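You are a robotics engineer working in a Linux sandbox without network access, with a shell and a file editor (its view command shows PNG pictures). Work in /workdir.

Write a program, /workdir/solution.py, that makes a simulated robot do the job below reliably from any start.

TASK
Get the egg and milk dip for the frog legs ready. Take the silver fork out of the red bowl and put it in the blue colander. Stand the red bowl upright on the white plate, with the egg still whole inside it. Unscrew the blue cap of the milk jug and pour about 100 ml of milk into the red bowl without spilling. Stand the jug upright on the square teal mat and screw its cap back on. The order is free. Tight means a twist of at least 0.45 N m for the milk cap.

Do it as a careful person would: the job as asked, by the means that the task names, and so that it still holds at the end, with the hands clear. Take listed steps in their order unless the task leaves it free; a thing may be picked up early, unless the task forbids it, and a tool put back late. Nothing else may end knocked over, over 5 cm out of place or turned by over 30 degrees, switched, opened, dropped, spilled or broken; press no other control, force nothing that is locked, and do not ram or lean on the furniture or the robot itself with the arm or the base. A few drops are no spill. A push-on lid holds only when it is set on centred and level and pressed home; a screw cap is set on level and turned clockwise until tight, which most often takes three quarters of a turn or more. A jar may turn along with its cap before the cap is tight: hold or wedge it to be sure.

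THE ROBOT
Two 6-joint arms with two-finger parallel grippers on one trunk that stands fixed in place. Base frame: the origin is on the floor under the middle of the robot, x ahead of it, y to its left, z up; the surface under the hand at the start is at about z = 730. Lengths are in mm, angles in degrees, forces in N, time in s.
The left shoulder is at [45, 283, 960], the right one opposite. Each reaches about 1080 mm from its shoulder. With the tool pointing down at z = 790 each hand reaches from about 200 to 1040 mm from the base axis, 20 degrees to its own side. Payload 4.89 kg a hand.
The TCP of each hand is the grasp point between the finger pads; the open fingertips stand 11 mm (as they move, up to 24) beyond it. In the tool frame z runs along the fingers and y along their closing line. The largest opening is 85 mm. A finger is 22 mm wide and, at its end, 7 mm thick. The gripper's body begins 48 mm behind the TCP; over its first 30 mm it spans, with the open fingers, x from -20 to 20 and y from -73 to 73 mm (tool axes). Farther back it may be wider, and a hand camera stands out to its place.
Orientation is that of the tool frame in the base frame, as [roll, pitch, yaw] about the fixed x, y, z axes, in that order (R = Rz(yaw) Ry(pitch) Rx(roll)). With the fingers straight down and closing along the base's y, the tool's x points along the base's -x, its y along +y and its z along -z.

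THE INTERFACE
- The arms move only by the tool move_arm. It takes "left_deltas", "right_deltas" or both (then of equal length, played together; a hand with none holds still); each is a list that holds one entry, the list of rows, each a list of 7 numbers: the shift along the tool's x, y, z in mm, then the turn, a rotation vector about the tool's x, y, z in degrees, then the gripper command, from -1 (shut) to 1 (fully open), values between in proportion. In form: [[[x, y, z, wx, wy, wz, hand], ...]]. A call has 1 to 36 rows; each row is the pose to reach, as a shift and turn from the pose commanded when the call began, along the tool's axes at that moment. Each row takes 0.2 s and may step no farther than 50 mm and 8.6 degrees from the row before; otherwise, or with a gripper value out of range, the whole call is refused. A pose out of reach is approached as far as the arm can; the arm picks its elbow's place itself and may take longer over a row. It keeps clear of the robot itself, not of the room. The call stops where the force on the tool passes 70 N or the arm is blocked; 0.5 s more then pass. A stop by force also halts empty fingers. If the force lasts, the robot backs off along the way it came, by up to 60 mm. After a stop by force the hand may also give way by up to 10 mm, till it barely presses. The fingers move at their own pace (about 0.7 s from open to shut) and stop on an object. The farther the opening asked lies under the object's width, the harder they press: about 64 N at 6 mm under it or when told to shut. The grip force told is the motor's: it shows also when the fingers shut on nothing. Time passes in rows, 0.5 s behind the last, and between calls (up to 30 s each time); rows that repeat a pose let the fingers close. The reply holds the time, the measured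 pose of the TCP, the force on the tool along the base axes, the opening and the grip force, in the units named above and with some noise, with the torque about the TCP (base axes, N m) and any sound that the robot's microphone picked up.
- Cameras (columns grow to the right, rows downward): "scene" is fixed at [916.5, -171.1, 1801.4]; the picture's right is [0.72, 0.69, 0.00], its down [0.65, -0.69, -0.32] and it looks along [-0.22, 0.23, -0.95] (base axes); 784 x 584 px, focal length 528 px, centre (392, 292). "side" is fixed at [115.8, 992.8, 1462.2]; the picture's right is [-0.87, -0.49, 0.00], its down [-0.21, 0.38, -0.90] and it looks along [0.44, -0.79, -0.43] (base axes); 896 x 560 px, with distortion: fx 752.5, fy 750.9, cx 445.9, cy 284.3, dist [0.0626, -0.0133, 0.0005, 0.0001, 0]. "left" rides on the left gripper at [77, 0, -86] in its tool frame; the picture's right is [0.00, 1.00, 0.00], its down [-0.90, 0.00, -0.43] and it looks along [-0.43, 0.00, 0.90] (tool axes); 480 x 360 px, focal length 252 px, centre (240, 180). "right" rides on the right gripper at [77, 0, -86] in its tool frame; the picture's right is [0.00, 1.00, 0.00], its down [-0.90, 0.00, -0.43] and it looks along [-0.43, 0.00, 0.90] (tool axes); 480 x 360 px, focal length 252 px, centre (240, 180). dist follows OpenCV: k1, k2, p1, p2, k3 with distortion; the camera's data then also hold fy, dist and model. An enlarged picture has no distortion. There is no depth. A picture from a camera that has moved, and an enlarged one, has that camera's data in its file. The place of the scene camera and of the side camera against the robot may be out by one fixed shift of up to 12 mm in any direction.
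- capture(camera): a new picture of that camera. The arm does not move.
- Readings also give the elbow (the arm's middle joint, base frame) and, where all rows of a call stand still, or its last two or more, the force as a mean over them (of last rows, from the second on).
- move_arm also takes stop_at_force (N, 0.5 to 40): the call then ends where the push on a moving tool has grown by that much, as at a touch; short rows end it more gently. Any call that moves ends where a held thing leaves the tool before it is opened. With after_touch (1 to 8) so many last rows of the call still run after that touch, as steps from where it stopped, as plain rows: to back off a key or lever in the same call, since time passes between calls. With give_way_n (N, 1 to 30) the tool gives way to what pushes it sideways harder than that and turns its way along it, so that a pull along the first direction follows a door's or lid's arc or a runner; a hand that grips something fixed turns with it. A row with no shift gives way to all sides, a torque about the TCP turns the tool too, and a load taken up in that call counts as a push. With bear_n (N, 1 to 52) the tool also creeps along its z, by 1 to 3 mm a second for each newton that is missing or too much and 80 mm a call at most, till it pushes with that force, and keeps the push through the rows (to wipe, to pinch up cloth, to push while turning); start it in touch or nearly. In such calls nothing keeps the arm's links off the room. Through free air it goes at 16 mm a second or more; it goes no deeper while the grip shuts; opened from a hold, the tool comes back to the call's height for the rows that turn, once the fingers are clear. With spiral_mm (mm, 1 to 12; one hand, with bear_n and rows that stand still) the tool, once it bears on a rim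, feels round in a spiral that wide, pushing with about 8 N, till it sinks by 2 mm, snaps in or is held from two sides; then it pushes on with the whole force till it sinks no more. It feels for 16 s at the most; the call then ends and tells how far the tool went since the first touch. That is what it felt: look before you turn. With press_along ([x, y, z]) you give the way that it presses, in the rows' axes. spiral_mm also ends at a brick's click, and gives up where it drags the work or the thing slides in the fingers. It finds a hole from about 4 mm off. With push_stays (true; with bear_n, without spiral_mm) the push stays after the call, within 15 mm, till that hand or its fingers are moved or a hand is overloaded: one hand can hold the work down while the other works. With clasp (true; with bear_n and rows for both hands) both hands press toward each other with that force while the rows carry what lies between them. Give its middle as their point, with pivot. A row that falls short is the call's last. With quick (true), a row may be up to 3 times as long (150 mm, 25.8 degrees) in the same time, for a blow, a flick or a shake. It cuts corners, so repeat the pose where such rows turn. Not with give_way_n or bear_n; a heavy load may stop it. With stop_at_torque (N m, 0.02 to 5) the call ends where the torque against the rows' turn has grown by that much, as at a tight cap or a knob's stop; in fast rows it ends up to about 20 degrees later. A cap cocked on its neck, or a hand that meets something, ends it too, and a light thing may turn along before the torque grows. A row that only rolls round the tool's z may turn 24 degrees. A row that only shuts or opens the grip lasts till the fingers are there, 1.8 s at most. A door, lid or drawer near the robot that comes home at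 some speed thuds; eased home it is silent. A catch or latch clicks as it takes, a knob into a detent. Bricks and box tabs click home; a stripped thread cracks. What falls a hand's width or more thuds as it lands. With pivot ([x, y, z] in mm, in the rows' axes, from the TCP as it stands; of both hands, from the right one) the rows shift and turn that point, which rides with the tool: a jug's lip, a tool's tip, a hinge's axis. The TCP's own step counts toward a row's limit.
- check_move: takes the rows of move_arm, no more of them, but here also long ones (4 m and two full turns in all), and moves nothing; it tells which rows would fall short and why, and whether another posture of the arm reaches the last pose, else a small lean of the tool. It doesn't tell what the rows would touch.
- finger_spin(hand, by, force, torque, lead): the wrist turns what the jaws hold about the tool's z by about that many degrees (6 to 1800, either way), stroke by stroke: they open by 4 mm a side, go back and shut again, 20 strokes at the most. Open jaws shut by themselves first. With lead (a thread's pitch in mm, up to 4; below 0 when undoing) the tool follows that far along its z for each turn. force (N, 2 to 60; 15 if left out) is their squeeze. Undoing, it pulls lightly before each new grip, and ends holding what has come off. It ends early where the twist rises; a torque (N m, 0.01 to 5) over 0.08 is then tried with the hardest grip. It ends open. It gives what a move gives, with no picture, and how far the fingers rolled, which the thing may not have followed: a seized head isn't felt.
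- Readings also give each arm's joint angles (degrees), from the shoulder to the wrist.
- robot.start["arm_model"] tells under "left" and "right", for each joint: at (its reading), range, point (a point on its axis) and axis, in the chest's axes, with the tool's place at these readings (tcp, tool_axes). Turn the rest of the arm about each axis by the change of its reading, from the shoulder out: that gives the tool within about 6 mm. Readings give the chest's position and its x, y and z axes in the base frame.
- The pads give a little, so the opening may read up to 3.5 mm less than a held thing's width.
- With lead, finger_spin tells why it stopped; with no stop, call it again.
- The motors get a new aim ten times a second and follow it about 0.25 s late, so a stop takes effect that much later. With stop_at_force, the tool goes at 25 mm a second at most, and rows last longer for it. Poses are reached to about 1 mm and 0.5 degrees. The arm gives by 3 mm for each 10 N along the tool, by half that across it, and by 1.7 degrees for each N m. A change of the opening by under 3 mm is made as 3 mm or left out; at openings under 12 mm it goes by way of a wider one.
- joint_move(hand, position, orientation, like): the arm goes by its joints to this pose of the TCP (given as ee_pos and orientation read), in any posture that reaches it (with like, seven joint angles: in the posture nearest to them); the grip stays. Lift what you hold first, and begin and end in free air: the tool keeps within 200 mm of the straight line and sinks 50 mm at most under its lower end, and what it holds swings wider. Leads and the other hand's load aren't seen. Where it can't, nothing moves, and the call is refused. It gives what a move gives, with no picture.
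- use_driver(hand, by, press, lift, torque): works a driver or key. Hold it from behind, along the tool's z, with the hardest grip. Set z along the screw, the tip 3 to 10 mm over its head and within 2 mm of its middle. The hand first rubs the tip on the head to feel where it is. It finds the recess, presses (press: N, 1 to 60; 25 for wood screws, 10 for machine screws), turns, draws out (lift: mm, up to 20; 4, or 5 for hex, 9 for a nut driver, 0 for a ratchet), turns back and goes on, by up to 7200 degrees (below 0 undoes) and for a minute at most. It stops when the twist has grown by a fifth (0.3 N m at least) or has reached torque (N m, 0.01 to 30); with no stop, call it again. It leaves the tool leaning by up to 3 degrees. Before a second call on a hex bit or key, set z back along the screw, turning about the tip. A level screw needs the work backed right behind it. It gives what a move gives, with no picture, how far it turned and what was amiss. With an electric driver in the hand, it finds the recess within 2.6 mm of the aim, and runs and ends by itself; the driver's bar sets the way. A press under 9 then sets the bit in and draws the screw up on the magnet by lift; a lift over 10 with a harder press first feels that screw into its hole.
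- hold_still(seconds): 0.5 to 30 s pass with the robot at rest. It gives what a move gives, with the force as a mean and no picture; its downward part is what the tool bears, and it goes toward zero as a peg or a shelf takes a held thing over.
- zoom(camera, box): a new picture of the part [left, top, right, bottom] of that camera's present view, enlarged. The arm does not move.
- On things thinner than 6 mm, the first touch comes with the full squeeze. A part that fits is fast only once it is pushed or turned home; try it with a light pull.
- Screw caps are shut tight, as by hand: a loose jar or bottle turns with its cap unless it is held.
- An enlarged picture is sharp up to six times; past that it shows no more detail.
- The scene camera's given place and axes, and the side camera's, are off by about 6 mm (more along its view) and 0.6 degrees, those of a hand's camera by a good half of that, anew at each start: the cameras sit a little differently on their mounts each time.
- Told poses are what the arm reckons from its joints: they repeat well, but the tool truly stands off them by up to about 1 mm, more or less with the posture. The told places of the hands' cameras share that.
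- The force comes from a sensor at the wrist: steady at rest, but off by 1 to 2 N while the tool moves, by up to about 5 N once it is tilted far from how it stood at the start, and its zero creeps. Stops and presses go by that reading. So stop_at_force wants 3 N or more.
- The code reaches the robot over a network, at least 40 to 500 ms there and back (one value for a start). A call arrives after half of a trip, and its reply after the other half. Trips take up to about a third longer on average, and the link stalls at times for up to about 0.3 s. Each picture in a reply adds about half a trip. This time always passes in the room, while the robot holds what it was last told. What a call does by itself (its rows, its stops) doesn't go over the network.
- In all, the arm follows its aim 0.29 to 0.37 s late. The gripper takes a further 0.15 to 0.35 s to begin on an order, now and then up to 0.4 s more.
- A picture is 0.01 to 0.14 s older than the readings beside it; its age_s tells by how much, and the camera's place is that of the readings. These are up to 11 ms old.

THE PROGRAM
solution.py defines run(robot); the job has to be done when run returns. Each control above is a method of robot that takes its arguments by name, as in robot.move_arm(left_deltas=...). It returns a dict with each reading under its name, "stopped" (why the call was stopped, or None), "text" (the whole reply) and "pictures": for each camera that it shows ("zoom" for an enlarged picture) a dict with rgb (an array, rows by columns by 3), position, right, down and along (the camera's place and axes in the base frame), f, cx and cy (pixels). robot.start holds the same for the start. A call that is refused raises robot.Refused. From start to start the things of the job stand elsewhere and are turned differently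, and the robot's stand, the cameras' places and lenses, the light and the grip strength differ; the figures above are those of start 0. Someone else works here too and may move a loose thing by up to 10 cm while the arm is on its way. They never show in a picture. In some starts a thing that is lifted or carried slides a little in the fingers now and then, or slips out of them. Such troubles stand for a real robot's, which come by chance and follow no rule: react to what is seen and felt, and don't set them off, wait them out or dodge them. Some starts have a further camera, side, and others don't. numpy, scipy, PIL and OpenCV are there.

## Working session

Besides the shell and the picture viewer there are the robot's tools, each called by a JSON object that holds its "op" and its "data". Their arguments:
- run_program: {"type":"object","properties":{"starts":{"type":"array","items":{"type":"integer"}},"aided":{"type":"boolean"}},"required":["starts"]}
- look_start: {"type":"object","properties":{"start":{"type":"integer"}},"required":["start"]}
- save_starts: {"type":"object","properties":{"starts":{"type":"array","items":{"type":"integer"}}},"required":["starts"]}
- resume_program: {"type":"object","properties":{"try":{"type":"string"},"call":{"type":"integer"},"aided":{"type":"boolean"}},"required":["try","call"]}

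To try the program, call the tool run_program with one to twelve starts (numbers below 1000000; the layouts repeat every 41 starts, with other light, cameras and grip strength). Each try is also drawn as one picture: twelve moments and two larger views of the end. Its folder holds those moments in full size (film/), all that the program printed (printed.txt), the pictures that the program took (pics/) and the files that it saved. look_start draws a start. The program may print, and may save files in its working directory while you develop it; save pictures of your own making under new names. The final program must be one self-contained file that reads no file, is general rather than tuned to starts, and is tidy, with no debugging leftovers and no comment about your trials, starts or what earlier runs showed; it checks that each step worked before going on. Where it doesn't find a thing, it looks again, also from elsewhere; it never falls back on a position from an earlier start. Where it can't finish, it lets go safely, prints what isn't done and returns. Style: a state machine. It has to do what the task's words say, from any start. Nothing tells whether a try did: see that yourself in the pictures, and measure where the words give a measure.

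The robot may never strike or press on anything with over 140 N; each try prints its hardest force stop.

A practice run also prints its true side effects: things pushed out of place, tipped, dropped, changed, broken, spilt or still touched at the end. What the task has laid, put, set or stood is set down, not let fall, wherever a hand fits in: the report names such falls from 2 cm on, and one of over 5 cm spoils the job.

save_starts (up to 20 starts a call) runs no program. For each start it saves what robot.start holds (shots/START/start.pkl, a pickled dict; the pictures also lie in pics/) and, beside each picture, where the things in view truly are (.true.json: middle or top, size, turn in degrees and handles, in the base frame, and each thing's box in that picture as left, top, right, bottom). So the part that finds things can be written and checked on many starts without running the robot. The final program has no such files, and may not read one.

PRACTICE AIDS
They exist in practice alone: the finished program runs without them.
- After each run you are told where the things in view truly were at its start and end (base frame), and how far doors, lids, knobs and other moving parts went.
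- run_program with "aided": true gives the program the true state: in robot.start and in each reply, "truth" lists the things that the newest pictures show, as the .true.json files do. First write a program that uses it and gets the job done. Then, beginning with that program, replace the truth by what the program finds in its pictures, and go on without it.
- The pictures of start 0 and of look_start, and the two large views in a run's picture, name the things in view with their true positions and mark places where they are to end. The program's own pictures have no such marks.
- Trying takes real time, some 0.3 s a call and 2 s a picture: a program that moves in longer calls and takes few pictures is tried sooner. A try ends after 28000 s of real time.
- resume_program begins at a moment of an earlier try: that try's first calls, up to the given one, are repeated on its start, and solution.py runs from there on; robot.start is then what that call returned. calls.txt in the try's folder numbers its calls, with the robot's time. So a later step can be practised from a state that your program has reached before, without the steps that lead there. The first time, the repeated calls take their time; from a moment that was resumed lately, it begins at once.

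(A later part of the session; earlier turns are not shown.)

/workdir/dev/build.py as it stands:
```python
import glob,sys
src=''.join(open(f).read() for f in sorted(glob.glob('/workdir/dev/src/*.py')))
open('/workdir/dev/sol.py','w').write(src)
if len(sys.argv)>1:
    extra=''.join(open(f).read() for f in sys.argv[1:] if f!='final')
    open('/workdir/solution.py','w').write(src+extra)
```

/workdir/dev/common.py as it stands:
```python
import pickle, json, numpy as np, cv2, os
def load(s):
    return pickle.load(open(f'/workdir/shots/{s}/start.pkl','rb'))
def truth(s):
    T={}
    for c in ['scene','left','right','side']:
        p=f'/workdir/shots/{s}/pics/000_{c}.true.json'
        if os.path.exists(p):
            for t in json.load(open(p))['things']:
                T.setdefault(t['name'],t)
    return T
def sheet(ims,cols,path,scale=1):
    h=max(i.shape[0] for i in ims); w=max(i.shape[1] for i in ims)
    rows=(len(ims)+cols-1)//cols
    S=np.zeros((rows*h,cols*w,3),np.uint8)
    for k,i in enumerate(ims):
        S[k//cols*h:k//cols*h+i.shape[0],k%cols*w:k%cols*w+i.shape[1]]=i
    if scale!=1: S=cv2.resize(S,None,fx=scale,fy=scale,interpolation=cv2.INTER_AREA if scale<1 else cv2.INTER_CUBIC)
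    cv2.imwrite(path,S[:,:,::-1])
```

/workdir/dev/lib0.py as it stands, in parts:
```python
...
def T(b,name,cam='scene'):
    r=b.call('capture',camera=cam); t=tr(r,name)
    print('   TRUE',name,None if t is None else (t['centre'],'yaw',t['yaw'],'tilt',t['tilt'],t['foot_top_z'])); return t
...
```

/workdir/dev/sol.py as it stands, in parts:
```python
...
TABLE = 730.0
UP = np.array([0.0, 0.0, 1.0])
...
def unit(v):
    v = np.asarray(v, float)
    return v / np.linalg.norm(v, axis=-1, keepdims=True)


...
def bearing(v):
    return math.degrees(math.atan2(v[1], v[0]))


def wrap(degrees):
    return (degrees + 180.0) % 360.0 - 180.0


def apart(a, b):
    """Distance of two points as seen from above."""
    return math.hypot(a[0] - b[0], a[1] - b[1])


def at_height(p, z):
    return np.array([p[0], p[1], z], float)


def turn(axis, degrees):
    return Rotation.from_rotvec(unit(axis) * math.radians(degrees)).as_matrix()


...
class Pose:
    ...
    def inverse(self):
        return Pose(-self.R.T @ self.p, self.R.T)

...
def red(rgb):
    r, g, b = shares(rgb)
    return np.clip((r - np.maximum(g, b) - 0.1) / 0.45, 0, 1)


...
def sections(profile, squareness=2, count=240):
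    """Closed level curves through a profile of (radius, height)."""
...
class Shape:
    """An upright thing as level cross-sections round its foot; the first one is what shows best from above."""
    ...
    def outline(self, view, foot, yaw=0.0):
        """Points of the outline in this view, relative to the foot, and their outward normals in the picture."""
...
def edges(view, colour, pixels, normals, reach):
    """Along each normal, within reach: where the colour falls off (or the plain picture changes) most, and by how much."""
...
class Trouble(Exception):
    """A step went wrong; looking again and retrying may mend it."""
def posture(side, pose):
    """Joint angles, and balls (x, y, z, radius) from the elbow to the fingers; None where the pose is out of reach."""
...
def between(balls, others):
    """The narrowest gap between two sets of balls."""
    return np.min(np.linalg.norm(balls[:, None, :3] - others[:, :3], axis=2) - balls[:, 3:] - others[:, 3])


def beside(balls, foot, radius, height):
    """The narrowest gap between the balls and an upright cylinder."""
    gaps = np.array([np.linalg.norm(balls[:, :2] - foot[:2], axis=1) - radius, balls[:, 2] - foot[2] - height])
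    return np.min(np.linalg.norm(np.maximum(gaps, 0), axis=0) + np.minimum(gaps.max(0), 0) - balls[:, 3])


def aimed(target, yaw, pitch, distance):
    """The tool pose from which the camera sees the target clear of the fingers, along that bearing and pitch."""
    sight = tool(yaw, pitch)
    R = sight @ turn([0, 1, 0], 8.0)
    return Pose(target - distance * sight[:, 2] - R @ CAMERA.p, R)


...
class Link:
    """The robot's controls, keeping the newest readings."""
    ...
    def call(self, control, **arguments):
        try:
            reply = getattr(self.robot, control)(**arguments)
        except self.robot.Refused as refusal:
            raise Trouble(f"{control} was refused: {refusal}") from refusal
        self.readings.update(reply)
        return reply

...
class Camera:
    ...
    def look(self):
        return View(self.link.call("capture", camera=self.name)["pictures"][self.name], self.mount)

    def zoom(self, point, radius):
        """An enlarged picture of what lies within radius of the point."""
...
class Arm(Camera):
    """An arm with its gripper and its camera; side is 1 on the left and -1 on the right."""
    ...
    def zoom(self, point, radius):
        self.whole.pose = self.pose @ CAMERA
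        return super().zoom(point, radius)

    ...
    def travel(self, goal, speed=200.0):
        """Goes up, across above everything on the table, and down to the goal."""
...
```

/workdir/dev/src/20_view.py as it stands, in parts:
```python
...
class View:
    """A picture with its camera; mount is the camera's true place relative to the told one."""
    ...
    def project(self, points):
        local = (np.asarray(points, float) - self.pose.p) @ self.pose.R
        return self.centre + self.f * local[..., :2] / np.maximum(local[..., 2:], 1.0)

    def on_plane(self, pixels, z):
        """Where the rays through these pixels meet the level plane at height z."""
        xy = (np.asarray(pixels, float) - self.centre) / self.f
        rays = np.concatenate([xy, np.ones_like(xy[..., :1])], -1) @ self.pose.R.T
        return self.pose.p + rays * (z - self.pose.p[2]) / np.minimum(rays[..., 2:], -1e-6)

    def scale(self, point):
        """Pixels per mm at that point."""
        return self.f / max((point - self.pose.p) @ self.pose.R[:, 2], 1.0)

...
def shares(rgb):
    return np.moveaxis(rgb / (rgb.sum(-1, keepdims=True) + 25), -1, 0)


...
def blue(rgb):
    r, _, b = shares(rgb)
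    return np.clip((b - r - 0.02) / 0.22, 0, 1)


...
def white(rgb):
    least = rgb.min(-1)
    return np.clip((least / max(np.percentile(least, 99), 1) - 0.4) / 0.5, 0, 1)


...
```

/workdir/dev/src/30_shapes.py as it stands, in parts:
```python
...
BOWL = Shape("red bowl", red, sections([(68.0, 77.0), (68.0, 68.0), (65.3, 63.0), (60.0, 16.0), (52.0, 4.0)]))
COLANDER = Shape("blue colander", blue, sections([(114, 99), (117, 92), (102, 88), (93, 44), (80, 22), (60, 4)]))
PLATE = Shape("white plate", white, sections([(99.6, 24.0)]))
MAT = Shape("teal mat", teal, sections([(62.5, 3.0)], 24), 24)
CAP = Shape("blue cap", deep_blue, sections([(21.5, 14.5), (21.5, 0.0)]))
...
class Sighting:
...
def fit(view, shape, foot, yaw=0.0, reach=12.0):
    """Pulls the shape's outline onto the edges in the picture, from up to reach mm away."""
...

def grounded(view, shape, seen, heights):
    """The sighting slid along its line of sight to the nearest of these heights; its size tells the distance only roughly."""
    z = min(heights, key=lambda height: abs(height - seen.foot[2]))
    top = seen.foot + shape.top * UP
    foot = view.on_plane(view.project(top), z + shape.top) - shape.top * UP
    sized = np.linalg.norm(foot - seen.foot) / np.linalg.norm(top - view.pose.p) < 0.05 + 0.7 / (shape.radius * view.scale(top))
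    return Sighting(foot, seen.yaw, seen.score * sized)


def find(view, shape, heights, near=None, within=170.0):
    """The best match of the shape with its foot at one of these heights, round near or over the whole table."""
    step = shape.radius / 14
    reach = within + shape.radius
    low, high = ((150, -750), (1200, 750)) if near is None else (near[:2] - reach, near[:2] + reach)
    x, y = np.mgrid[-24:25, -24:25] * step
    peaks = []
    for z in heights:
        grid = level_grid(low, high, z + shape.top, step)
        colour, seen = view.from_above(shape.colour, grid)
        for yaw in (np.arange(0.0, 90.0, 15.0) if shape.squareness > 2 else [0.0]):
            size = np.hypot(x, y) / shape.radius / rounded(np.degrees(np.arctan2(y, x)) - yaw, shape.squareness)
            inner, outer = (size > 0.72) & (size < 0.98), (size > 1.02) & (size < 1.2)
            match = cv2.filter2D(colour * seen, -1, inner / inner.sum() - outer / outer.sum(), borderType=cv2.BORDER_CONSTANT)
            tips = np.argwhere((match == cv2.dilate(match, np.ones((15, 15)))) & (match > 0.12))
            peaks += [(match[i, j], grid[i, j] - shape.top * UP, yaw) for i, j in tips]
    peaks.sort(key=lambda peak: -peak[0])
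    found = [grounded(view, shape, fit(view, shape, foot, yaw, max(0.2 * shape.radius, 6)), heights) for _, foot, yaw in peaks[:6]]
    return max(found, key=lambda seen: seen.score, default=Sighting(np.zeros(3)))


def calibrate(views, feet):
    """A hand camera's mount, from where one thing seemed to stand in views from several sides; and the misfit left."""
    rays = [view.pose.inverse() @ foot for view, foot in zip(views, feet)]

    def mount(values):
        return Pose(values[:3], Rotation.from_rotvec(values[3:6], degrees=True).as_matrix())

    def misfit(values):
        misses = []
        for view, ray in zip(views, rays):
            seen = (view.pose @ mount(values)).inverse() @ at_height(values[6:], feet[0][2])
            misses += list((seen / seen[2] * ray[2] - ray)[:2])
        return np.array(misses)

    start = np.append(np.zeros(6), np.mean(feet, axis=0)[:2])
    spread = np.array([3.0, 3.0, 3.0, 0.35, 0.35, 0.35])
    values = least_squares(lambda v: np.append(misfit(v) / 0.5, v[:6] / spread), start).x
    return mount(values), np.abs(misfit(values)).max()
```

View /workdir/v/a.png

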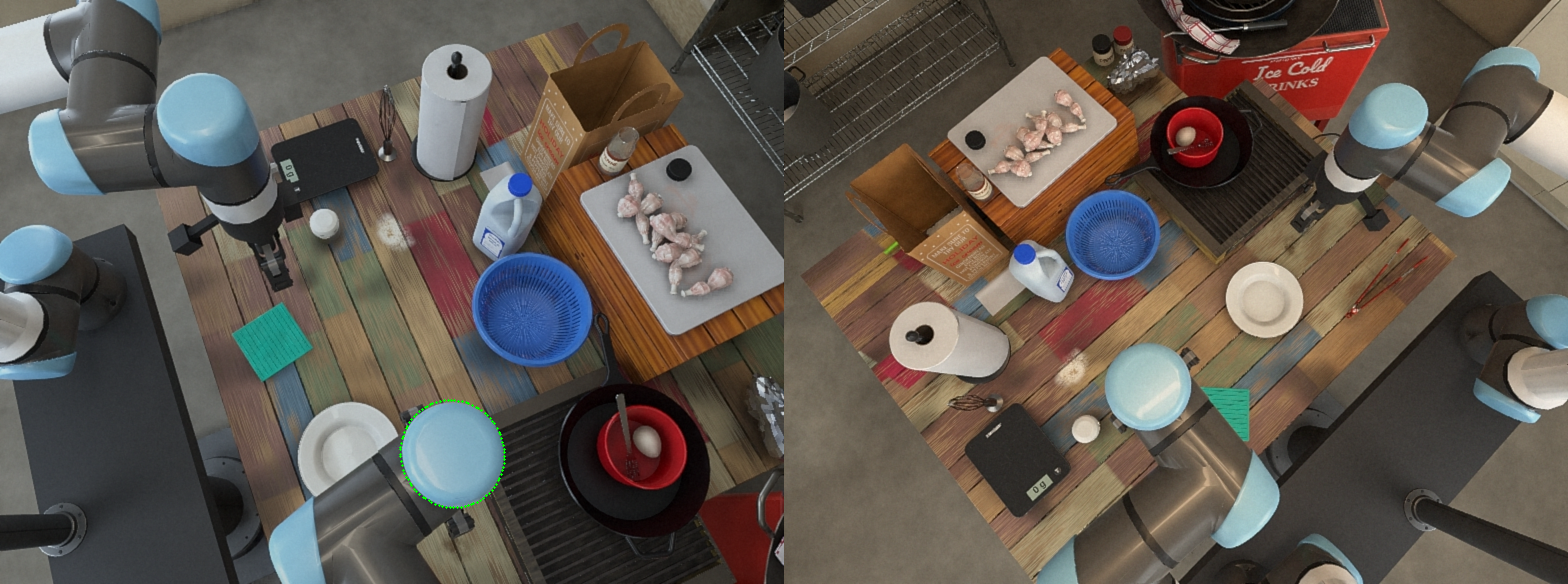

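```bash
cd /workdir/dev; python3 - <<'E'
s=open('src/20_view.py').read()
s=s.replace('''    least = rgb.min(-1)
    return np.clip((least / max(np.percentile(least, 99), 1) - 0.4) / 0.5, 0, 1)''','''    r, _, b = shares(rgb)
    least = rgb.min(-1)
    return np.clip((least / max(np.percentile(least, 99), 1) - 0.4) / 0.5, 0, 1) * np.clip((0.1 + r - b) / 0.04, 0, 1)''')
open('src/20_view.py','w').write(s)
s=open('src/30_shapes.py').read()
a=s.index('def grounded'); b=s.index('def find')
s=s[:a]+'''def grounded(view, shape, seen, heights):
    """The sighting slid along its line of sight into that range of heights; it is void if its size belies that."""
    top = seen.foot + shape.top * UP
    slid = view.on_plane(view.project(top), np.clip(seen.foot[2], min(heights), max(heights)) + shape.top)
    leeway = 0.05 + 0.7 / (shape.radius * view.scale(top))
    sized = np.linalg.norm(slid - top) < leeway * np.linalg.norm(top - view.pose.p)
    return Sighting(slid - shape.top * UP, seen.yaw, seen.score * sized)


'''+s[b:]
a=s.index('def calibrate')
s=s[:a]+'''def calibrate(views, points, z):
    """A hand camera's mount, from where one point at height z seemed to be in views from several sides; and the misfit left."""
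    seemed = np.array([view.pose.inverse() @ point for view, point in zip(views, points)])

    def mount(values):
        return Pose(values[:3], Rotation.from_rotvec(values[3:6], degrees=True).as_matrix())

    def misfit(values):
        seen = np.array([(view.pose @ mount(values)).inverse() @ at_height(values[6:], z) for view in views])
        return np.column_stack([(seen / seen[:, 2:] * seemed[:, 2:] - seemed)[:, :2], (seen - seemed)[:, 2] / 3])

    start = np.append(np.zeros(6), np.mean(points, axis=0)[:2])
    spread = np.array([3.0, 3.0, 5.0, 0.35, 0.35, 0.35])
    values = least_squares(lambda v: np.append(misfit(v) / 0.5, v[:6] / spread), start).x
    return mount(values), np.abs(misfit(values)).max()
'''
s=s.replace('"""The best match of the shape with its foot at one of these heights,','"""The best match of the shape with its foot at or between these heights,')
open('src/30_shapes.py','w').write(s)
E
cat > src/60_cell.py <<'E'


# ---------------------------------------------------------------- the table and what stands on it

SURE = 0.55
MAT_TOP = TABLE + 4
PLATE_WELL = TABLE + 6
CAP_SEAT = 236.0
HEIGHTS = {BOWL: (TABLE, TABLE + 50, TABLE + 100, TABLE + 150), COLANDER: (TABLE,), PLATE: (TABLE,), MAT: (TABLE,),
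           CAP: (TABLE + CAP_SEAT, MAT_TOP + CAP_SEAT)}


class Cell:
    """Keeps track of where things stand, and picks ways and viewpoints that leave the arms room."""

    def __init__(self, robot):
        self.link = Link(robot)
        self.left, self.right = Arm(self.link, "left", 1), Arm(self.link, "right", -1)
        self.scene = Camera(self.link, "scene")
        self.at = {}

    def other(self, arm):
        return self.left if arm is self.right else self.right

    def room(self, arm, poses, near=(), partner=None):
        """The arm's narrowest gap in these poses, but for the things it is to come near; a joint's degree counts as 3 mm."""
        slack = arm.slack(poses)
        if slack < 0:
            return slack
        balls = np.concatenate([posture(arm.side, pose)[1] for pose in poses])
        gaps = [3 * slack, beside(balls, np.zeros(3), 100, 2000)]
        for pose in partner or [self.other(arm).pose]:
            found = posture(-arm.side, pose)
            gaps += [between(balls, found[1])] if found else []
        for shape, foot in self.at.items():
            if shape not in near:
                gaps.append(beside(balls, at_height(foot, 0), max(shape.radius, 62), foot[2] + shape.top))
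        return min(gaps)

    def roomiest(self, options, room, enough=50.0):
        """The first of the options that leaves enough room, or else the one that leaves most."""
        best, most = None, 5.0
        for option in options:
            gap = room(option)
            if gap >= enough:
                return option
            if gap > most:
                best, most = option, gap
        if best is None:
            raise Trouble("no pose leaves the arm room")
        return best

    def facing(self, arm, point):
        """The bearing along which the arm reaches that point with a straight wrist."""
        out = point[:2] - [60.0, 420.0 * arm.side]
        return bearing(out) + arm.side * math.degrees(math.asin(134 / max(np.linalg.norm(out), 200)))

    def vantage(self, arm, point, distance, pitch=80.0, aside=0.0):
        yaw = self.facing(arm, point) + aside
        options = (aimed(point, yaw + swing, pitch - drop, distance)
                   for drop in (0, 10, 20, 30) for swing in (0, 25, -25, 50, -50, 80, -80))
        return self.roomiest(options, lambda pose: self.room(arm, [pose]), 35.0)

    def rest(self, arm):
        if arm.pose.gap(arm.rest)[0] > 10:
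            arm.travel(arm.rest)

    def glance(self, camera, shape, within=25.0):
        """The thing as the camera sees it now round its last place."""
        foot = self.at[shape]
        return find(camera.zoom(foot + shape.top * UP, 1.15 * shape.radius + within), shape, HEIGHTS[shape], foot, within)

    def search(self, arm, shape):
        """Looks for the thing over the whole table: from the scene camera, then from the hand in several places."""
        for y in (None, 0.0, 300.0 * arm.side, -200.0 * arm.side):
            for x in ((None,) if y is None else (450.0, 750.0)):
                if y is None:
                    self.rest(arm)
                else:
                    arm.travel(self.vantage(arm, np.array([x, y, TABLE + 100]), 450.0, 65.0))
                seen = find((self.scene if y is None else arm).look(), shape, HEIGHTS[shape])
                if seen.score > SURE:
                    self.at[shape] = seen.foot
                    return
        raise Trouble(f"the {shape.name} is nowhere to be seen")

    def locate(self, arm, shape, pitch=80.0):
        """Where the thing stands now, seen from near by with that hand's camera."""
        for aside in (0.0, 0.0, 45.0, -45.0):
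            if shape not in self.at:
                self.search(arm, shape)
            guess = self.at[shape]
            arm.travel(self.vantage(arm, guess + shape.top * UP, 190.0 + 1.3 * shape.radius, pitch, aside))
            seen = self.glance(arm, shape, 35.0)
            if seen.score < SURE:
                seen = find(arm.look(), shape, HEIGHTS[shape], guess)
            if seen.score < SURE:
                del self.at[shape]
                continue
            self.at[shape] = seen.foot
            if apart(seen.foot, guess) < 35:
                return seen.foot
        raise Trouble(f"the {shape.name} can't be made out")

    def align(self, arm, shape):
        """Finds how the hand's camera really sits on its mount by looking at one thing from four sides."""
        arm.mount = None
        top = self.locate(arm, shape) + shape.top * UP
        views, points = [], []
        for aside, distance in ((-100.0, 300.0), (-35.0, 420.0), (35.0, 300.0), (100.0, 420.0)):
            arm.travel(self.vantage(arm, top, distance, 75.0, aside))
            view = arm.zoom(top, 1.5 * shape.radius)
            seen = find(view, shape, HEIGHTS[shape], top, 25.0)
            if seen.score > SURE:
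                views.append(view)
                points.append(fit(view, shape, seen.foot, seen.yaw).foot + shape.top * UP)
        mount, misfit = calibrate(views, points, top[2]) if len(views) > 2 else (None, math.inf)
        if misfit > 2.5:
            raise Trouble(f"the views of the {shape.name} don't agree")
        arm.mount = mount
E
cat > x1.py <<'E'


import pickle
def run(robot):
    c=Cell(robot); L,Rr=c.left,c.right; out=[]
    def true(n):
        return {t['name']:t for t in c.link.call('capture',camera='scene')['truth']}[n]
    c.rest(L); c.rest(Rr)
    v=c.scene.look(); T={t['name']:t for t in c.link.readings['truth']}
    for sh in HEIGHTS:
        s=find(v,sh,HEIGHTS[sh]); c.at[sh]=s.foot
    N={BOWL:('red bowl',823),COLANDER:('colander',730),PLATE:('dinner plate',730),MAT:('silicone trivet',730),CAP:('milk jug',966)}
    for arm,ref,things in((Rr,PLATE,(PLATE,BOWL,COLANDER)),(L,MAT,(MAT,CAP))):
        c.align(arm,ref)
        print(arm.name,arm.mount.p.round(1),Rotation.from_matrix(arm.mount.R).as_rotvec(degrees=True).round(2),'t',c.link.readings['time'])
        for sh in things:
            f=c.locate(arm,sh); v=arm.zoom(f+sh.top*UP,1.15*sh.radius+25); s=find(v,sh,HEIGHTS[sh],f,25); g=fit(v,sh,s.foot,s.yaw); tp=at_height(T[N[sh][0]]['centre'],N[sh][1])
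            print('  ',sh.name,(f-tp).round(1),'free',(g.foot-tp).round(1),round(s.score,2),((arm.pose.inverse()@View(v.picture).pose).p).round(1))
            out.append((sh.name,v.picture,arm.mount.p,arm.mount.R))
        if arm is L:
            for d,p in((190,80),(150,90),(260,70)):
                try: L.travel(c.vantage(L,f+14*UP,d,p))
                except Trouble as e: print(e); continue
                out.append(('jug',L.zoom(f-50*UP,90).picture,L.mount.p,L.mount.R))
        c.rest(arm)
    pickle.dump((out,T),open('views.pkl','wb'))
E
python3 build.py x1.py
```

```text
(no output)
```

{"op": "run_program", "data": {"starts": [0,5,9,3], "aided": true}}

```text
start 0: the program ran to its end; ended at 178 s after 81 calls; force stops 0; side effects: none; picture: runs/013_start0/film.png
truly, at the start (base frame, mm): fork middle [844.0, -195.0, 877.0], turned 85.0 degrees; colander middle [820.0, 91.0, 780.0], turned -90.0 degrees; red bowl middle [857.0, -220.0, 861.0], turned -90.0 degrees; dinner plate middle [461.0, -262.0, 742.0], turned -167.0 degrees; milk jug middle [856.0, 282.0, 854.0], turned -66.0 degrees; silicone trivet middle [578.0, 98.0, 732.0], turned 120.0 degrees; milk cap middle [856.0, 282.0, 973.0], turned -66.0 degrees; heat knob middle [585.0, -390.0, 772.0], turned to 0.0 degrees (shut 0.0, open 240.0); dial middle [510.0, 450.0, 778.0], turned to 0.0 degrees (shut 0.0, open 355.0); cast iron skillet middle [857.0, -179.0, 844.0], turned 73.0 degrees
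truly, at the end (base frame, mm): fork middle [844.0, -195.0, 877.0], turned 85.0 degrees; colander middle [820.0, 91.0, 780.0], turned -90.0 degrees; red bowl middle [857.0, -220.0, 861.0], turned -90.0 degrees; dinner plate middle [461.0, -262.0, 742.0], turned -167.0 degrees; milk jug middle [856.0, 282.0, 854.0], turned -66.0 degrees; silicone trivet middle [578.0, 98.0, 732.0], turned 120.0 degrees; hot plate plug middle [500.0, -612.0, 812.0], turned 180.0 degrees; dial middle [510.0, 450.0, 778.0], turned to 0.0 degrees (shut 0.0, open 355.0); kitchen timer middle [510.0, 450.0, 747.0], turned -90.0 degrees; kitchen scale tare button middle [484.0, 565.0, 749.0], slid to -0.0 (shut 0.0, open 2.0); tongs middle [285.0, -365.0, 745.0], turned -90.0 degrees
truly, parts that move: heat knob turns from 0 (shut) to 240 (open) degrees: 0 at the start, 0 to 0 on the way, 0 at the end; dial turns from 0 (shut) to 355 (open) degrees: 0 at the start, 0 to 0 on the way, 0 at the end; kitchen scale tare button slides from 0 (shut) to 2 (open) mm: -0 at the start, -0 to -0 on the way, -0 at the end
right [1.  0.7 0.6] [-0.01 -0.04 -0.01] t 50.7
   white plate [1.  0.4 0. ] free [0.9 0.3 0.1] 0.93 [ 76.6   0.8 -85.7]
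   red bowl [ 1.9 -0.7 -2. ] free [ 1.8 -0.7 -2.1] 0.8 [ 77.7   0.2 -85.8]
   blue colander [2.1 1.  0. ] free [-0.6 -0.2  5.1] 0.78 [ 76.5   0.8 -85.8]
left [-1.5  3.8  5.8] [-0.1  -0.04 -0.02] t 134.3
   teal mat [-1.6 -0.3  0. ] free [-1.7 -0.3  0. ] 0.9 [ 78.3  -0.8 -85.4]
   blue cap [-1.5 -0.8  0. ] free [-1.5 -0.8 -0.2] 0.99 [ 78.4  -0.5 -85.5]

start 5: the program ran to its end; ended at 178 s after 79 calls; force stops 0; side effects: none; picture: runs/013_start5/film.png
truly, at the start (base frame, mm): fork middle [844.0, -245.0, 877.0], turned 85.0 degrees; colander middle [820.0, 41.0, 780.0], turned -90.0 degrees; red bowl middle [857.0, -270.0, 861.0], turned -90.0 degrees; dinner plate middle [427.0, -144.0, 742.0], turned -7.0 degrees; milk jug middle [856.0, 232.0, 854.0], turned -66.0 degrees; silicone trivet middle [397.0, 162.0, 732.0], turned 37.0 degrees; milk cap middle [856.0, 232.0, 973.0], turned -66.0 degrees
truly, at the end (base frame, mm): fork middle [844.0, -245.0, 877.0], turned 85.0 degrees; colander middle [820.0, 41.0, 780.0], turned -90.0 degrees; red bowl middle [857.0, -270.0, 861.0], turned -90.0 degrees; dinner plate middle [427.0, -144.0, 742.0], turned -7.0 degrees; milk jug middle [856.0, 232.0, 854.0], turned -66.0 degrees; silicone trivet middle [397.0, 162.0, 732.0], turned 37.0 degrees; dial middle [510.0, 400.0, 778.0], turned to 0.0 degrees (shut 0.0, open 355.0); hot plate plug middle [500.0, -662.0, 812.0], turned 180.0 degrees; kitchen scale tare button middle [484.0, 515.0, 749.0], slid to -0.0 (shut 0.0, open 2.0); tongs middle [285.0, -415.0, 745.0], turned -90.0 degrees; kitchen timer middle [510.0, 400.0, 747.0], turned -90.0 degrees; heat knob middle [585.0, -440.0, 772.0], turned to 0.0 degrees (shut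 0.0, open 240.0)
truly, parts that move: dial turns from 0 (shut) to 355 (open) degrees: 0 at the start, 0 to 0 on the way, 0 at the end; kitchen scale tare button slides from 0 (shut) to 2 (open) mm: -0 at the start, -0 to -0 on the way, -0 at the end; heat knob turns from 0 (shut) to 240 (open) degrees: 0 at the start, 0 to 0 on the way, 0 at the end
right [-1.2  0.5  1.9] [-0.12 -0.11 -0.03] t 53.2
   white plate [-0.1 -0.2  0. ] free [-0.1 -0.4  0.2] 0.92 [ 76.1  -0.5 -85.8]
   red bowl [ 2.6 -0.6 -4. ] free [ 2.4 -0.6 -3.7] 0.84 [ 76.4  -0.3 -85.7]
   blue colander [0.4 0.6 0. ] free [-1.5 -0.4  6.1] 0.73 [ 76.3  -0.6 -85.9]
left [-2.3  2.2 -3.5] [ 0.03 -0.14 -0.05] t 132.3
   teal mat [-0.4  1.2  0. ] free [-0.3  1.1 -0.1] 0.94 [ 77.4   1.1 -85.3]
   blue cap [0.3 0.9 0. ] free [ 0.4  0.8 -0.2] 1.0 [ 77.    1.6 -85.3]

start 9: the program ran to its end; ended at 164 s after 77 calls; force stops 0; side effects: none; picture: runs/013_start9/film.png
truly, at the start (base frame, mm): fork middle [894.0, -245.0, 877.0], turned 85.0 degrees; colander middle [870.0, 41.0, 780.0], turned -90.0 degrees; red bowl middle [907.0, -270.0, 861.0], turned -90.0 degrees; dinner plate middle [433.0, -73.0, 742.0], turned 87.0 degrees; milk jug middle [906.0, 232.0, 854.0], turned -66.0 degrees; silicone trivet middle [366.0, 206.0, 732.0], turned -168.0 degrees; dial middle [560.0, 400.0, 778.0], turned to 0.0 degrees (shut 0.0, open 355.0); kitchen timer middle [560.0, 400.0, 747.0], turned -90.0 degrees; milk cap middle [906.0, 232.0, 973.0], turned -66.0 degrees
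truly, at the end (base frame, mm): fork middle [894.0, -245.0, 877.0], turned 85.0 degrees; colander middle [870.0, 41.0, 780.0], turned -90.0 degrees; red bowl middle [907.0, -270.0, 861.0], turned -90.0 degrees; dinner plate middle [433.0, -73.0, 742.0], turned 87.0 degrees; milk jug middle [906.0, 232.0, 854.0], turned -66.0 degrees; silicone trivet middle [366.0, 206.0, 732.0], turned -168.0 degrees; tongs middle [335.0, -415.0, 745.0], turned -90.0 degrees; hot plate plug middle [550.0, -662.0, 812.0], turned 180.0 degrees; dial middle [560.0, 400.0, 778.0], turned to 0.0 degrees (shut 0.0, open 355.0); kitchen scale tare button middle [534.0, 515.0, 749.0], slid to -0.0 (shut 0.0, open 2.0)
truly, parts that move: dial turns from 0 (shut) to 355 (open) degrees: 0 at the start, 0 to 0 on the way, 0 at the end; kitchen scale tare button slides from 0 (shut) to 2 (open) mm: -0 at the start, -0 to -0 on the way, -0 at the end
right [-1.3 -2.5 -1.6] [ 0.16 -0.03 -0.  ] t 51.7
   white plate [ 0.9 -0.5  0. ] free [ 0.8 -0.6 -0. ] 0.94 [ 76.6  -0.3 -85.9]
   red bowl [ 3.6 -0.9 -4.1] free [ 3.6 -0.9 -3.9] 0.88 [ 76.4   0.1 -85.3]
   blue colander [ 2.4 -0.1  0. ] free [-0.5 -1.1  5.2] 0.81 [ 76.4  -0.6 -85.9]
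left [-0.3  2.   4.9] [-0.27  0.06  0.01] t 128.6
   teal mat [0.1 1.  0. ] free [-0.1  0.9  0.6] 0.91 [ 77.4   1.  -85.6]
   blue cap [-0.1  0.3  0.6] free [-0.2  0.3  0.8] 0.94 [ 77.6   0.9 -85.6]

start 3: the program ran to its end; ended at 154 s after 73 calls; force stops 0; side effects: none; picture: runs/013_start3/film.png
truly, at the start (base frame, mm): fork middle [945.0, -345.0, 877.0], turned 85.0 degrees; colander middle [920.0, -59.0, 780.0], turned -90.0 degrees; red bowl middle [957.0, -370.0, 861.0], turned -90.0 degrees; dinner plate middle [466.0, -193.0, 742.0], turned 53.0 degrees; milk jug middle [956.0, 132.0, 854.0], turned -66.0 degrees; silicone trivet middle [611.0, 33.0, 732.0], turned 171.0 degrees; dial middle [610.0, 300.0, 778.0], turned to 0.0 degrees (shut 0.0, open 355.0); kitchen timer middle [610.0, 300.0, 747.0], turned -90.0 degrees
truly, at the end (base frame, mm): fork middle [945.0, -345.0, 877.0], turned 85.0 degrees; colander middle [920.0, -59.0, 780.0], turned -90.0 degrees; red bowl middle [957.0, -370.0, 861.0], turned -90.0 degrees; dinner plate middle [466.0, -193.0, 742.0], turned 53.0 degrees; milk jug middle [956.0, 132.0, 854.0], turned -66.0 degrees; silicone trivet middle [611.0, 33.0, 732.0], turned 171.0 degrees; tongs middle [385.0, -515.0, 745.0], turned -90.0 degrees
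truly, parts that move: dial turns from 0 (shut) to 355 (open) degrees: 0 at the start, 0 to 0 on the way, 0 at the end; heat knob turns from 0 (shut) to 240 (open) degrees: 0 at the start, 0 to 0 on the way, 0 at the end; kitchen scale tare button slides from 0 (shut) to 2 (open) mm: -0 at the start, -0 to -0 on the way, -0 at the end
right [ 0.2  0.  -1.2] [-0.21  0.03  0.01] t 50.0
   white plate [-0.9  0.4  0. ] free [-0.9  0.5  0.1] 1.0 [ 77.3   0.  -86.1]
   red bowl [-3.9  0.9  2.5] free [-4.   1.   2.5] 0.84 [ 77.4   0.5 -86.1]
   blue colander [-0.1  1.3  0. ] free [-3.3  0.3  5.1] 1.0 [ 77.2   0.3 -86.2]
left [ 1.  -0.8 -1. ] [-0.06  0.   -0.  ] t 125.8
   teal mat [ 0.5 -0.8  0. ] free [ 0.4 -0.9 -0.1] 0.97 [ 76.1  -0.7 -85.5]
   blue cap [ 0.5 -1.3  0.3] free [ 0.5 -1.2  0.3] 0.93 [ 76.9  -1.  -85.6]
no pose leaves the arm room
```

```bash
cd /workdir/dev; cat > t10.py <<'E'
from sol import *
import pickle
from common import sheet
ims=[]
for s in (0,5,9,3):
    out,T=pickle.load(open(f'../runs/013_start{s}/views.pkl','rb')); row=[]
    for n,p,mp,mR in out:
        v=View(p,Pose(mp,mR)); im=v.rgb.astype(np.uint8)
        if n=='red bowl':
            f=at_height(T['red bowl']['centre'],823); a=fit(v,BOWL,f)
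            for u in v.project(a.foot+BOWL.outline(v,a.foot)[0]): cv2.circle(im,(int(u[0]*8),int(u[1]*8)),8,(0,255,0),-1,cv2.LINE_AA,3)
        if n in('red bowl','jug'): row.append(im)
    ims+=row+[im*0]*(4-len(row))
sheet(ims,4,'../v/a.png')
E
python3 t10.py
```

```text
(no output)
```

View /workdir/v/a.png

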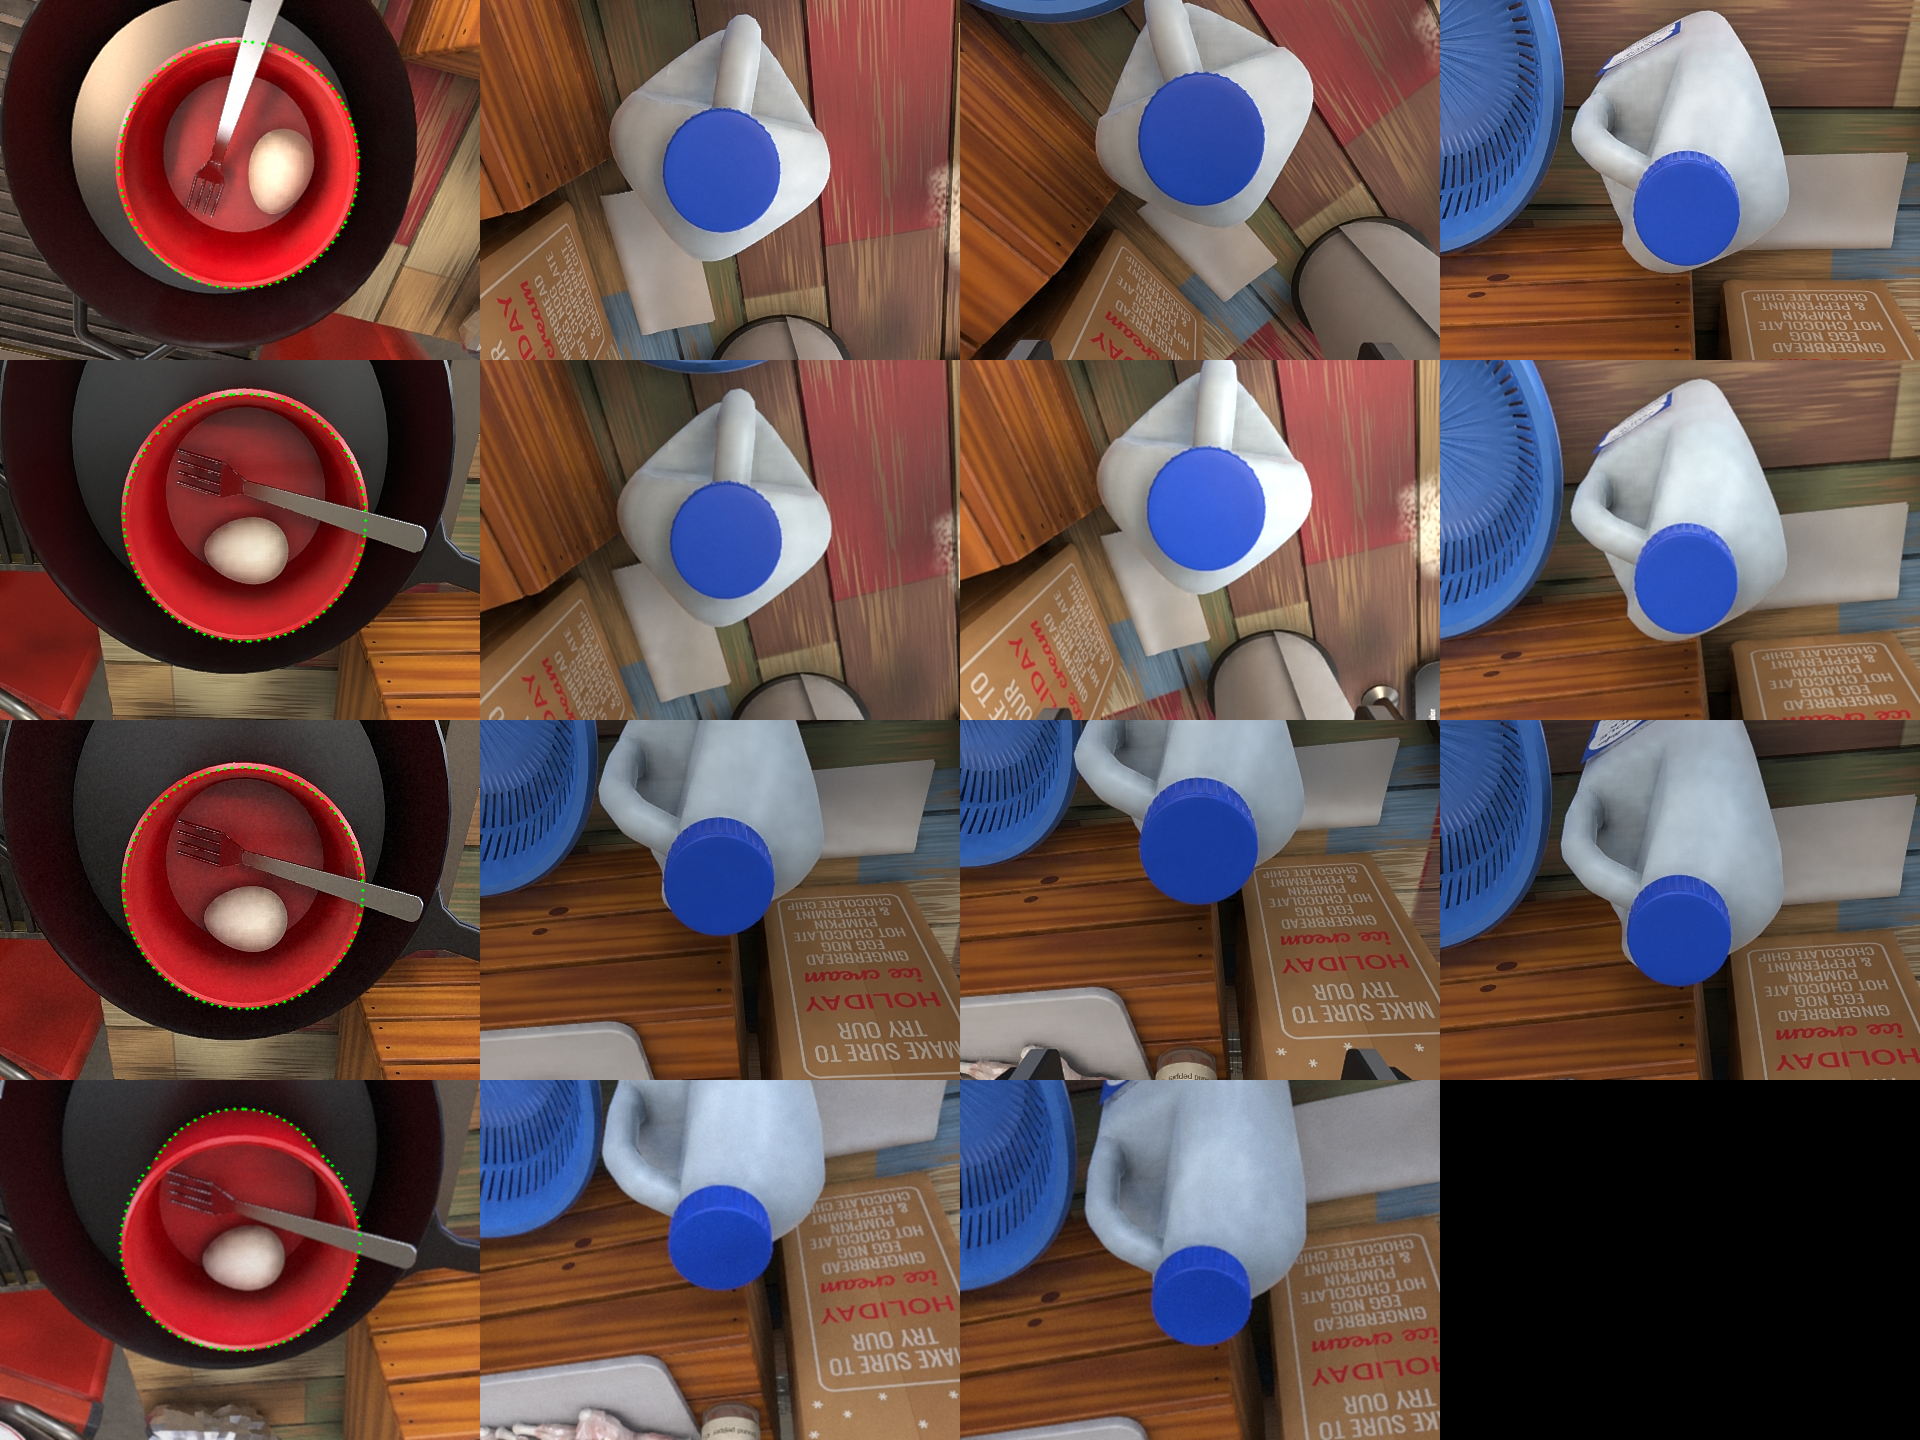

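```bash
cd /workdir/dev; python3 - <<'E'
s=open('src/20_view.py').read()
s=s.replace('''    r, g, b = shares(rgb)
    return np.clip((r - np.maximum(g, b) - 0.1) / 0.45, 0, 1)''','''    excess = rgb[..., 0] - rgb[..., 1:].max(-1)
    return np.clip(np.minimum((excess / (rgb.sum(-1) + 25) - 0.1) / 0.22, excess / 100), 0, 1)''')
open('src/20_view.py','w').write(s)
E
cat > src/40_parts.py <<'E'


# ---------------------------------------------------------------- the jug's handle, the fork and the milk

def jug_body():
    """The jug's cross-sections with its handle along x: a rounded square with one corner cut away behind the handle."""
    curves = sections([(48, 10), (48, 120), (48, 135), (47.5, 182), (41, 200), (31, 212), (19, 227)], 5.6, 120)
    curves = [curve @ turn(UP, 45).T for curve in curves]
    for curve in curves:
        curve[:, 0] = np.minimum(curve[:, 0], np.interp(curve[0, 2], (120, 150), (62, 21)))
    return curves


BAR_RADIUS = 7.7
BAR = np.array([[np.interp(h, (135, 155, 190, 200, 208, 215), (48, 51, 50, 46, 40, 28)), 0, h] for h in range(140, 216, 3)])
JUG = Shape("milk jug", white, jug_body() + [point + sections([(BAR_RADIUS, 0)], count=24)[0] for point in BAR]
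            + [CAP.points[:240] + 236 * UP], 5.6)


def handle_bearing(view, foot):
    """Which way the jug's handle points, by the jug's outline and the two edges of the handle's bar; and how clearly."""
    def edge_score(points, normals, full):
        pixels = view.project(foot + points)
        offset, strength = edges(view, plain, pixels, normals, 3.0 * view.scale(foot + 180 * UP))
        return np.minimum(strength / full, 1) / (1 + (offset / view.scale(foot + 180 * UP) / 2) ** 2)

    def score(yaw):
        bar = BAR @ turn(UP, yaw).T
        across = BAR_RADIUS * unit(np.cross(np.gradient(bar, axis=0), foot + bar - view.pose.p))
        normals = unit(view.project(foot + bar + across) - view.project(foot + bar))
        sides = np.minimum(edge_score(bar + across, normals, 0.08), edge_score(bar - across, normals, 0.08))
        return np.mean(edge_score(*JUG.outline(view, foot, yaw), 0.25)),np.mean(sides)

    yaws = np.arange(-180.0, 180.0, 2.0)
    return yaws,np.array([score(yaw) for yaw in yaws])
E
python3 build.py; cat > t11.py <<'E'
from sol import *
import pickle,time
from common import sheet
ims=[];V=[]
for s in (0,5,9,3):
    out,T=pickle.load(open(f'../runs/013_start{s}/views.pkl','rb'))
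    for n,p,mp,mR in out:
        v=View(p,Pose(mp,mR))
        if n=='red bowl':
            f=at_height(T['red bowl']['centre'],823); a=fit(v,BOWL,f); print(s,(a.foot-f).round(1),round(a.score,2))
        if n=='jug': V.append((v,T['milk jug']['centre']))
for s in (0,5,9):
    out,tr=pickle.load(open(f'../runs/012_start{s}/views.pkl','rb')); T={t['name']:t for t in tr}
    V+=[(View(p),T['milk jug']['centre']) for t,h,p,_ in out if t=='jug']
for v,c in V:
    f=fit(v,CAP,at_height(c,966)).foot-236*UP; t0=time.time()
    y,S=handle_bearing(v,f); o=[]
    for sc in (S[:,0],S[:,1],S[:,0]+S[:,1]*.5):
        k=np.argmax(sc); far=abs(wrap(y-y[k]))>25; k2=np.argmax(sc*far); o.append(f'{y[k]:5.0f} {sc[k]:.2f} ({y[k2]:5.0f} {sc[k2]:.2f})')
    print(*o,sep=' | ',end=' '); print(round(time.time()-t0,1))
    im=v.rgb.astype(np.uint8)
    for u in v.project(f+JUG.outline(v,f,y[k])[0]): cv2.circle(im,(int(u[0]*8),int(u[1]*8)),8,(0,255,0),-1,cv2.LINE_AA,3)
    ims.append(im)
sheet(ims[::2][:8],4,'../v/a.png')
E
python3 t11.py
```

```text
0 [0.5 0.5 1.1] 0.92
5 [-0.6 -0.6  1.1] 0.95
9 [ 0.5 -0.9  0.9] 0.96
3 [-4.   1.   2.5] 0.87
 -112 0.64 (  -28 0.50) |   -98 0.72 ( -124 0.44) |  -112 0.90 (   78 0.63) 0.2
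 -112 0.56 (  -28 0.49) |   -58 0.41 ( -104 0.37) |  -112 0.72 (   62 0.58) 0.2
 -110 0.69 (   72 0.67) |  -112 0.67 ( -156 0.45) |  -112 0.99 (   72 0.76) 0.2
 -110 0.64 (   74 0.50) |  -112 0.55 (  -82 0.40) |  -112 0.90 (   82 0.64) 0.2
 -110 0.56 (   66 0.50) |  -114 0.56 (   74 0.37) |  -114 0.82 (   74 0.66) 0.2
 -110 0.72 (   70 0.70) |  -116 0.63 ( -166 0.49) |  -110 1.01 (   70 0.82) 0.2
 -108 0.57 (  -22 0.55) |  -112 0.68 (  -52 0.38) |  -110 0.91 (   72 0.63) 0.2
 -108 0.48 (   72 0.47) |  -112 0.51 (  -62 0.40) |  -110 0.72 (   72 0.57) 0.2
 -112 0.64 (  158 0.63) |  -110 0.74 (  -52 0.35) |  -110 1.00 (  158 0.69) 0.2
 -112 0.50 (  -24 0.49) |  -110 0.72 (  -74 0.36) |  -112 0.84 (   66 0.59) 0.2
  -24 0.57 ( -114 0.56) |  -110 0.68 (  -70 0.36) |  -110 0.89 (   70 0.69) 0.2
 -110 0.67 (  -20 0.62) |  -112 0.75 ( -140 0.42) |  -110 1.04 (   68 0.72) 0.2
 -110 0.70 (  162 0.65) |  -112 0.70 ( -164 0.51) |  -110 1.04 (   72 0.73) 0.2
 -112 0.62 (  -30 0.55) |  -112 0.80 (  -26 0.37) |  -112 1.02 (  -26 0.73) 0.2
  -22 0.67 ( -110 0.66) |  -110 0.77 ( -136 0.41) |  -110 1.04 (   68 0.76) 0.2
 -112 0.66 (  164 0.62) |  -110 0.73 ( -140 0.44) |  -110 1.01 (   76 0.74) 0.2
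 -108 0.64 (  -24 0.56) |  -110 0.73 (  -30 0.37) |  -110 1.00 (  -24 0.73) 0.2
  -22 0.66 ( -110 0.65) |  -112 0.78 ( -166 0.40) |  -112 1.04 (   68 0.73) 0.2
 -112 0.68 (  162 0.66) |  -112 0.72 ( -142 0.42) |  -112 1.05 (   74 0.79) 0.2
 -110 0.61 (  158 0.54) |  -112 0.71 (  -28 0.37) |  -110 0.95 (  -28 0.70) 0.2
```

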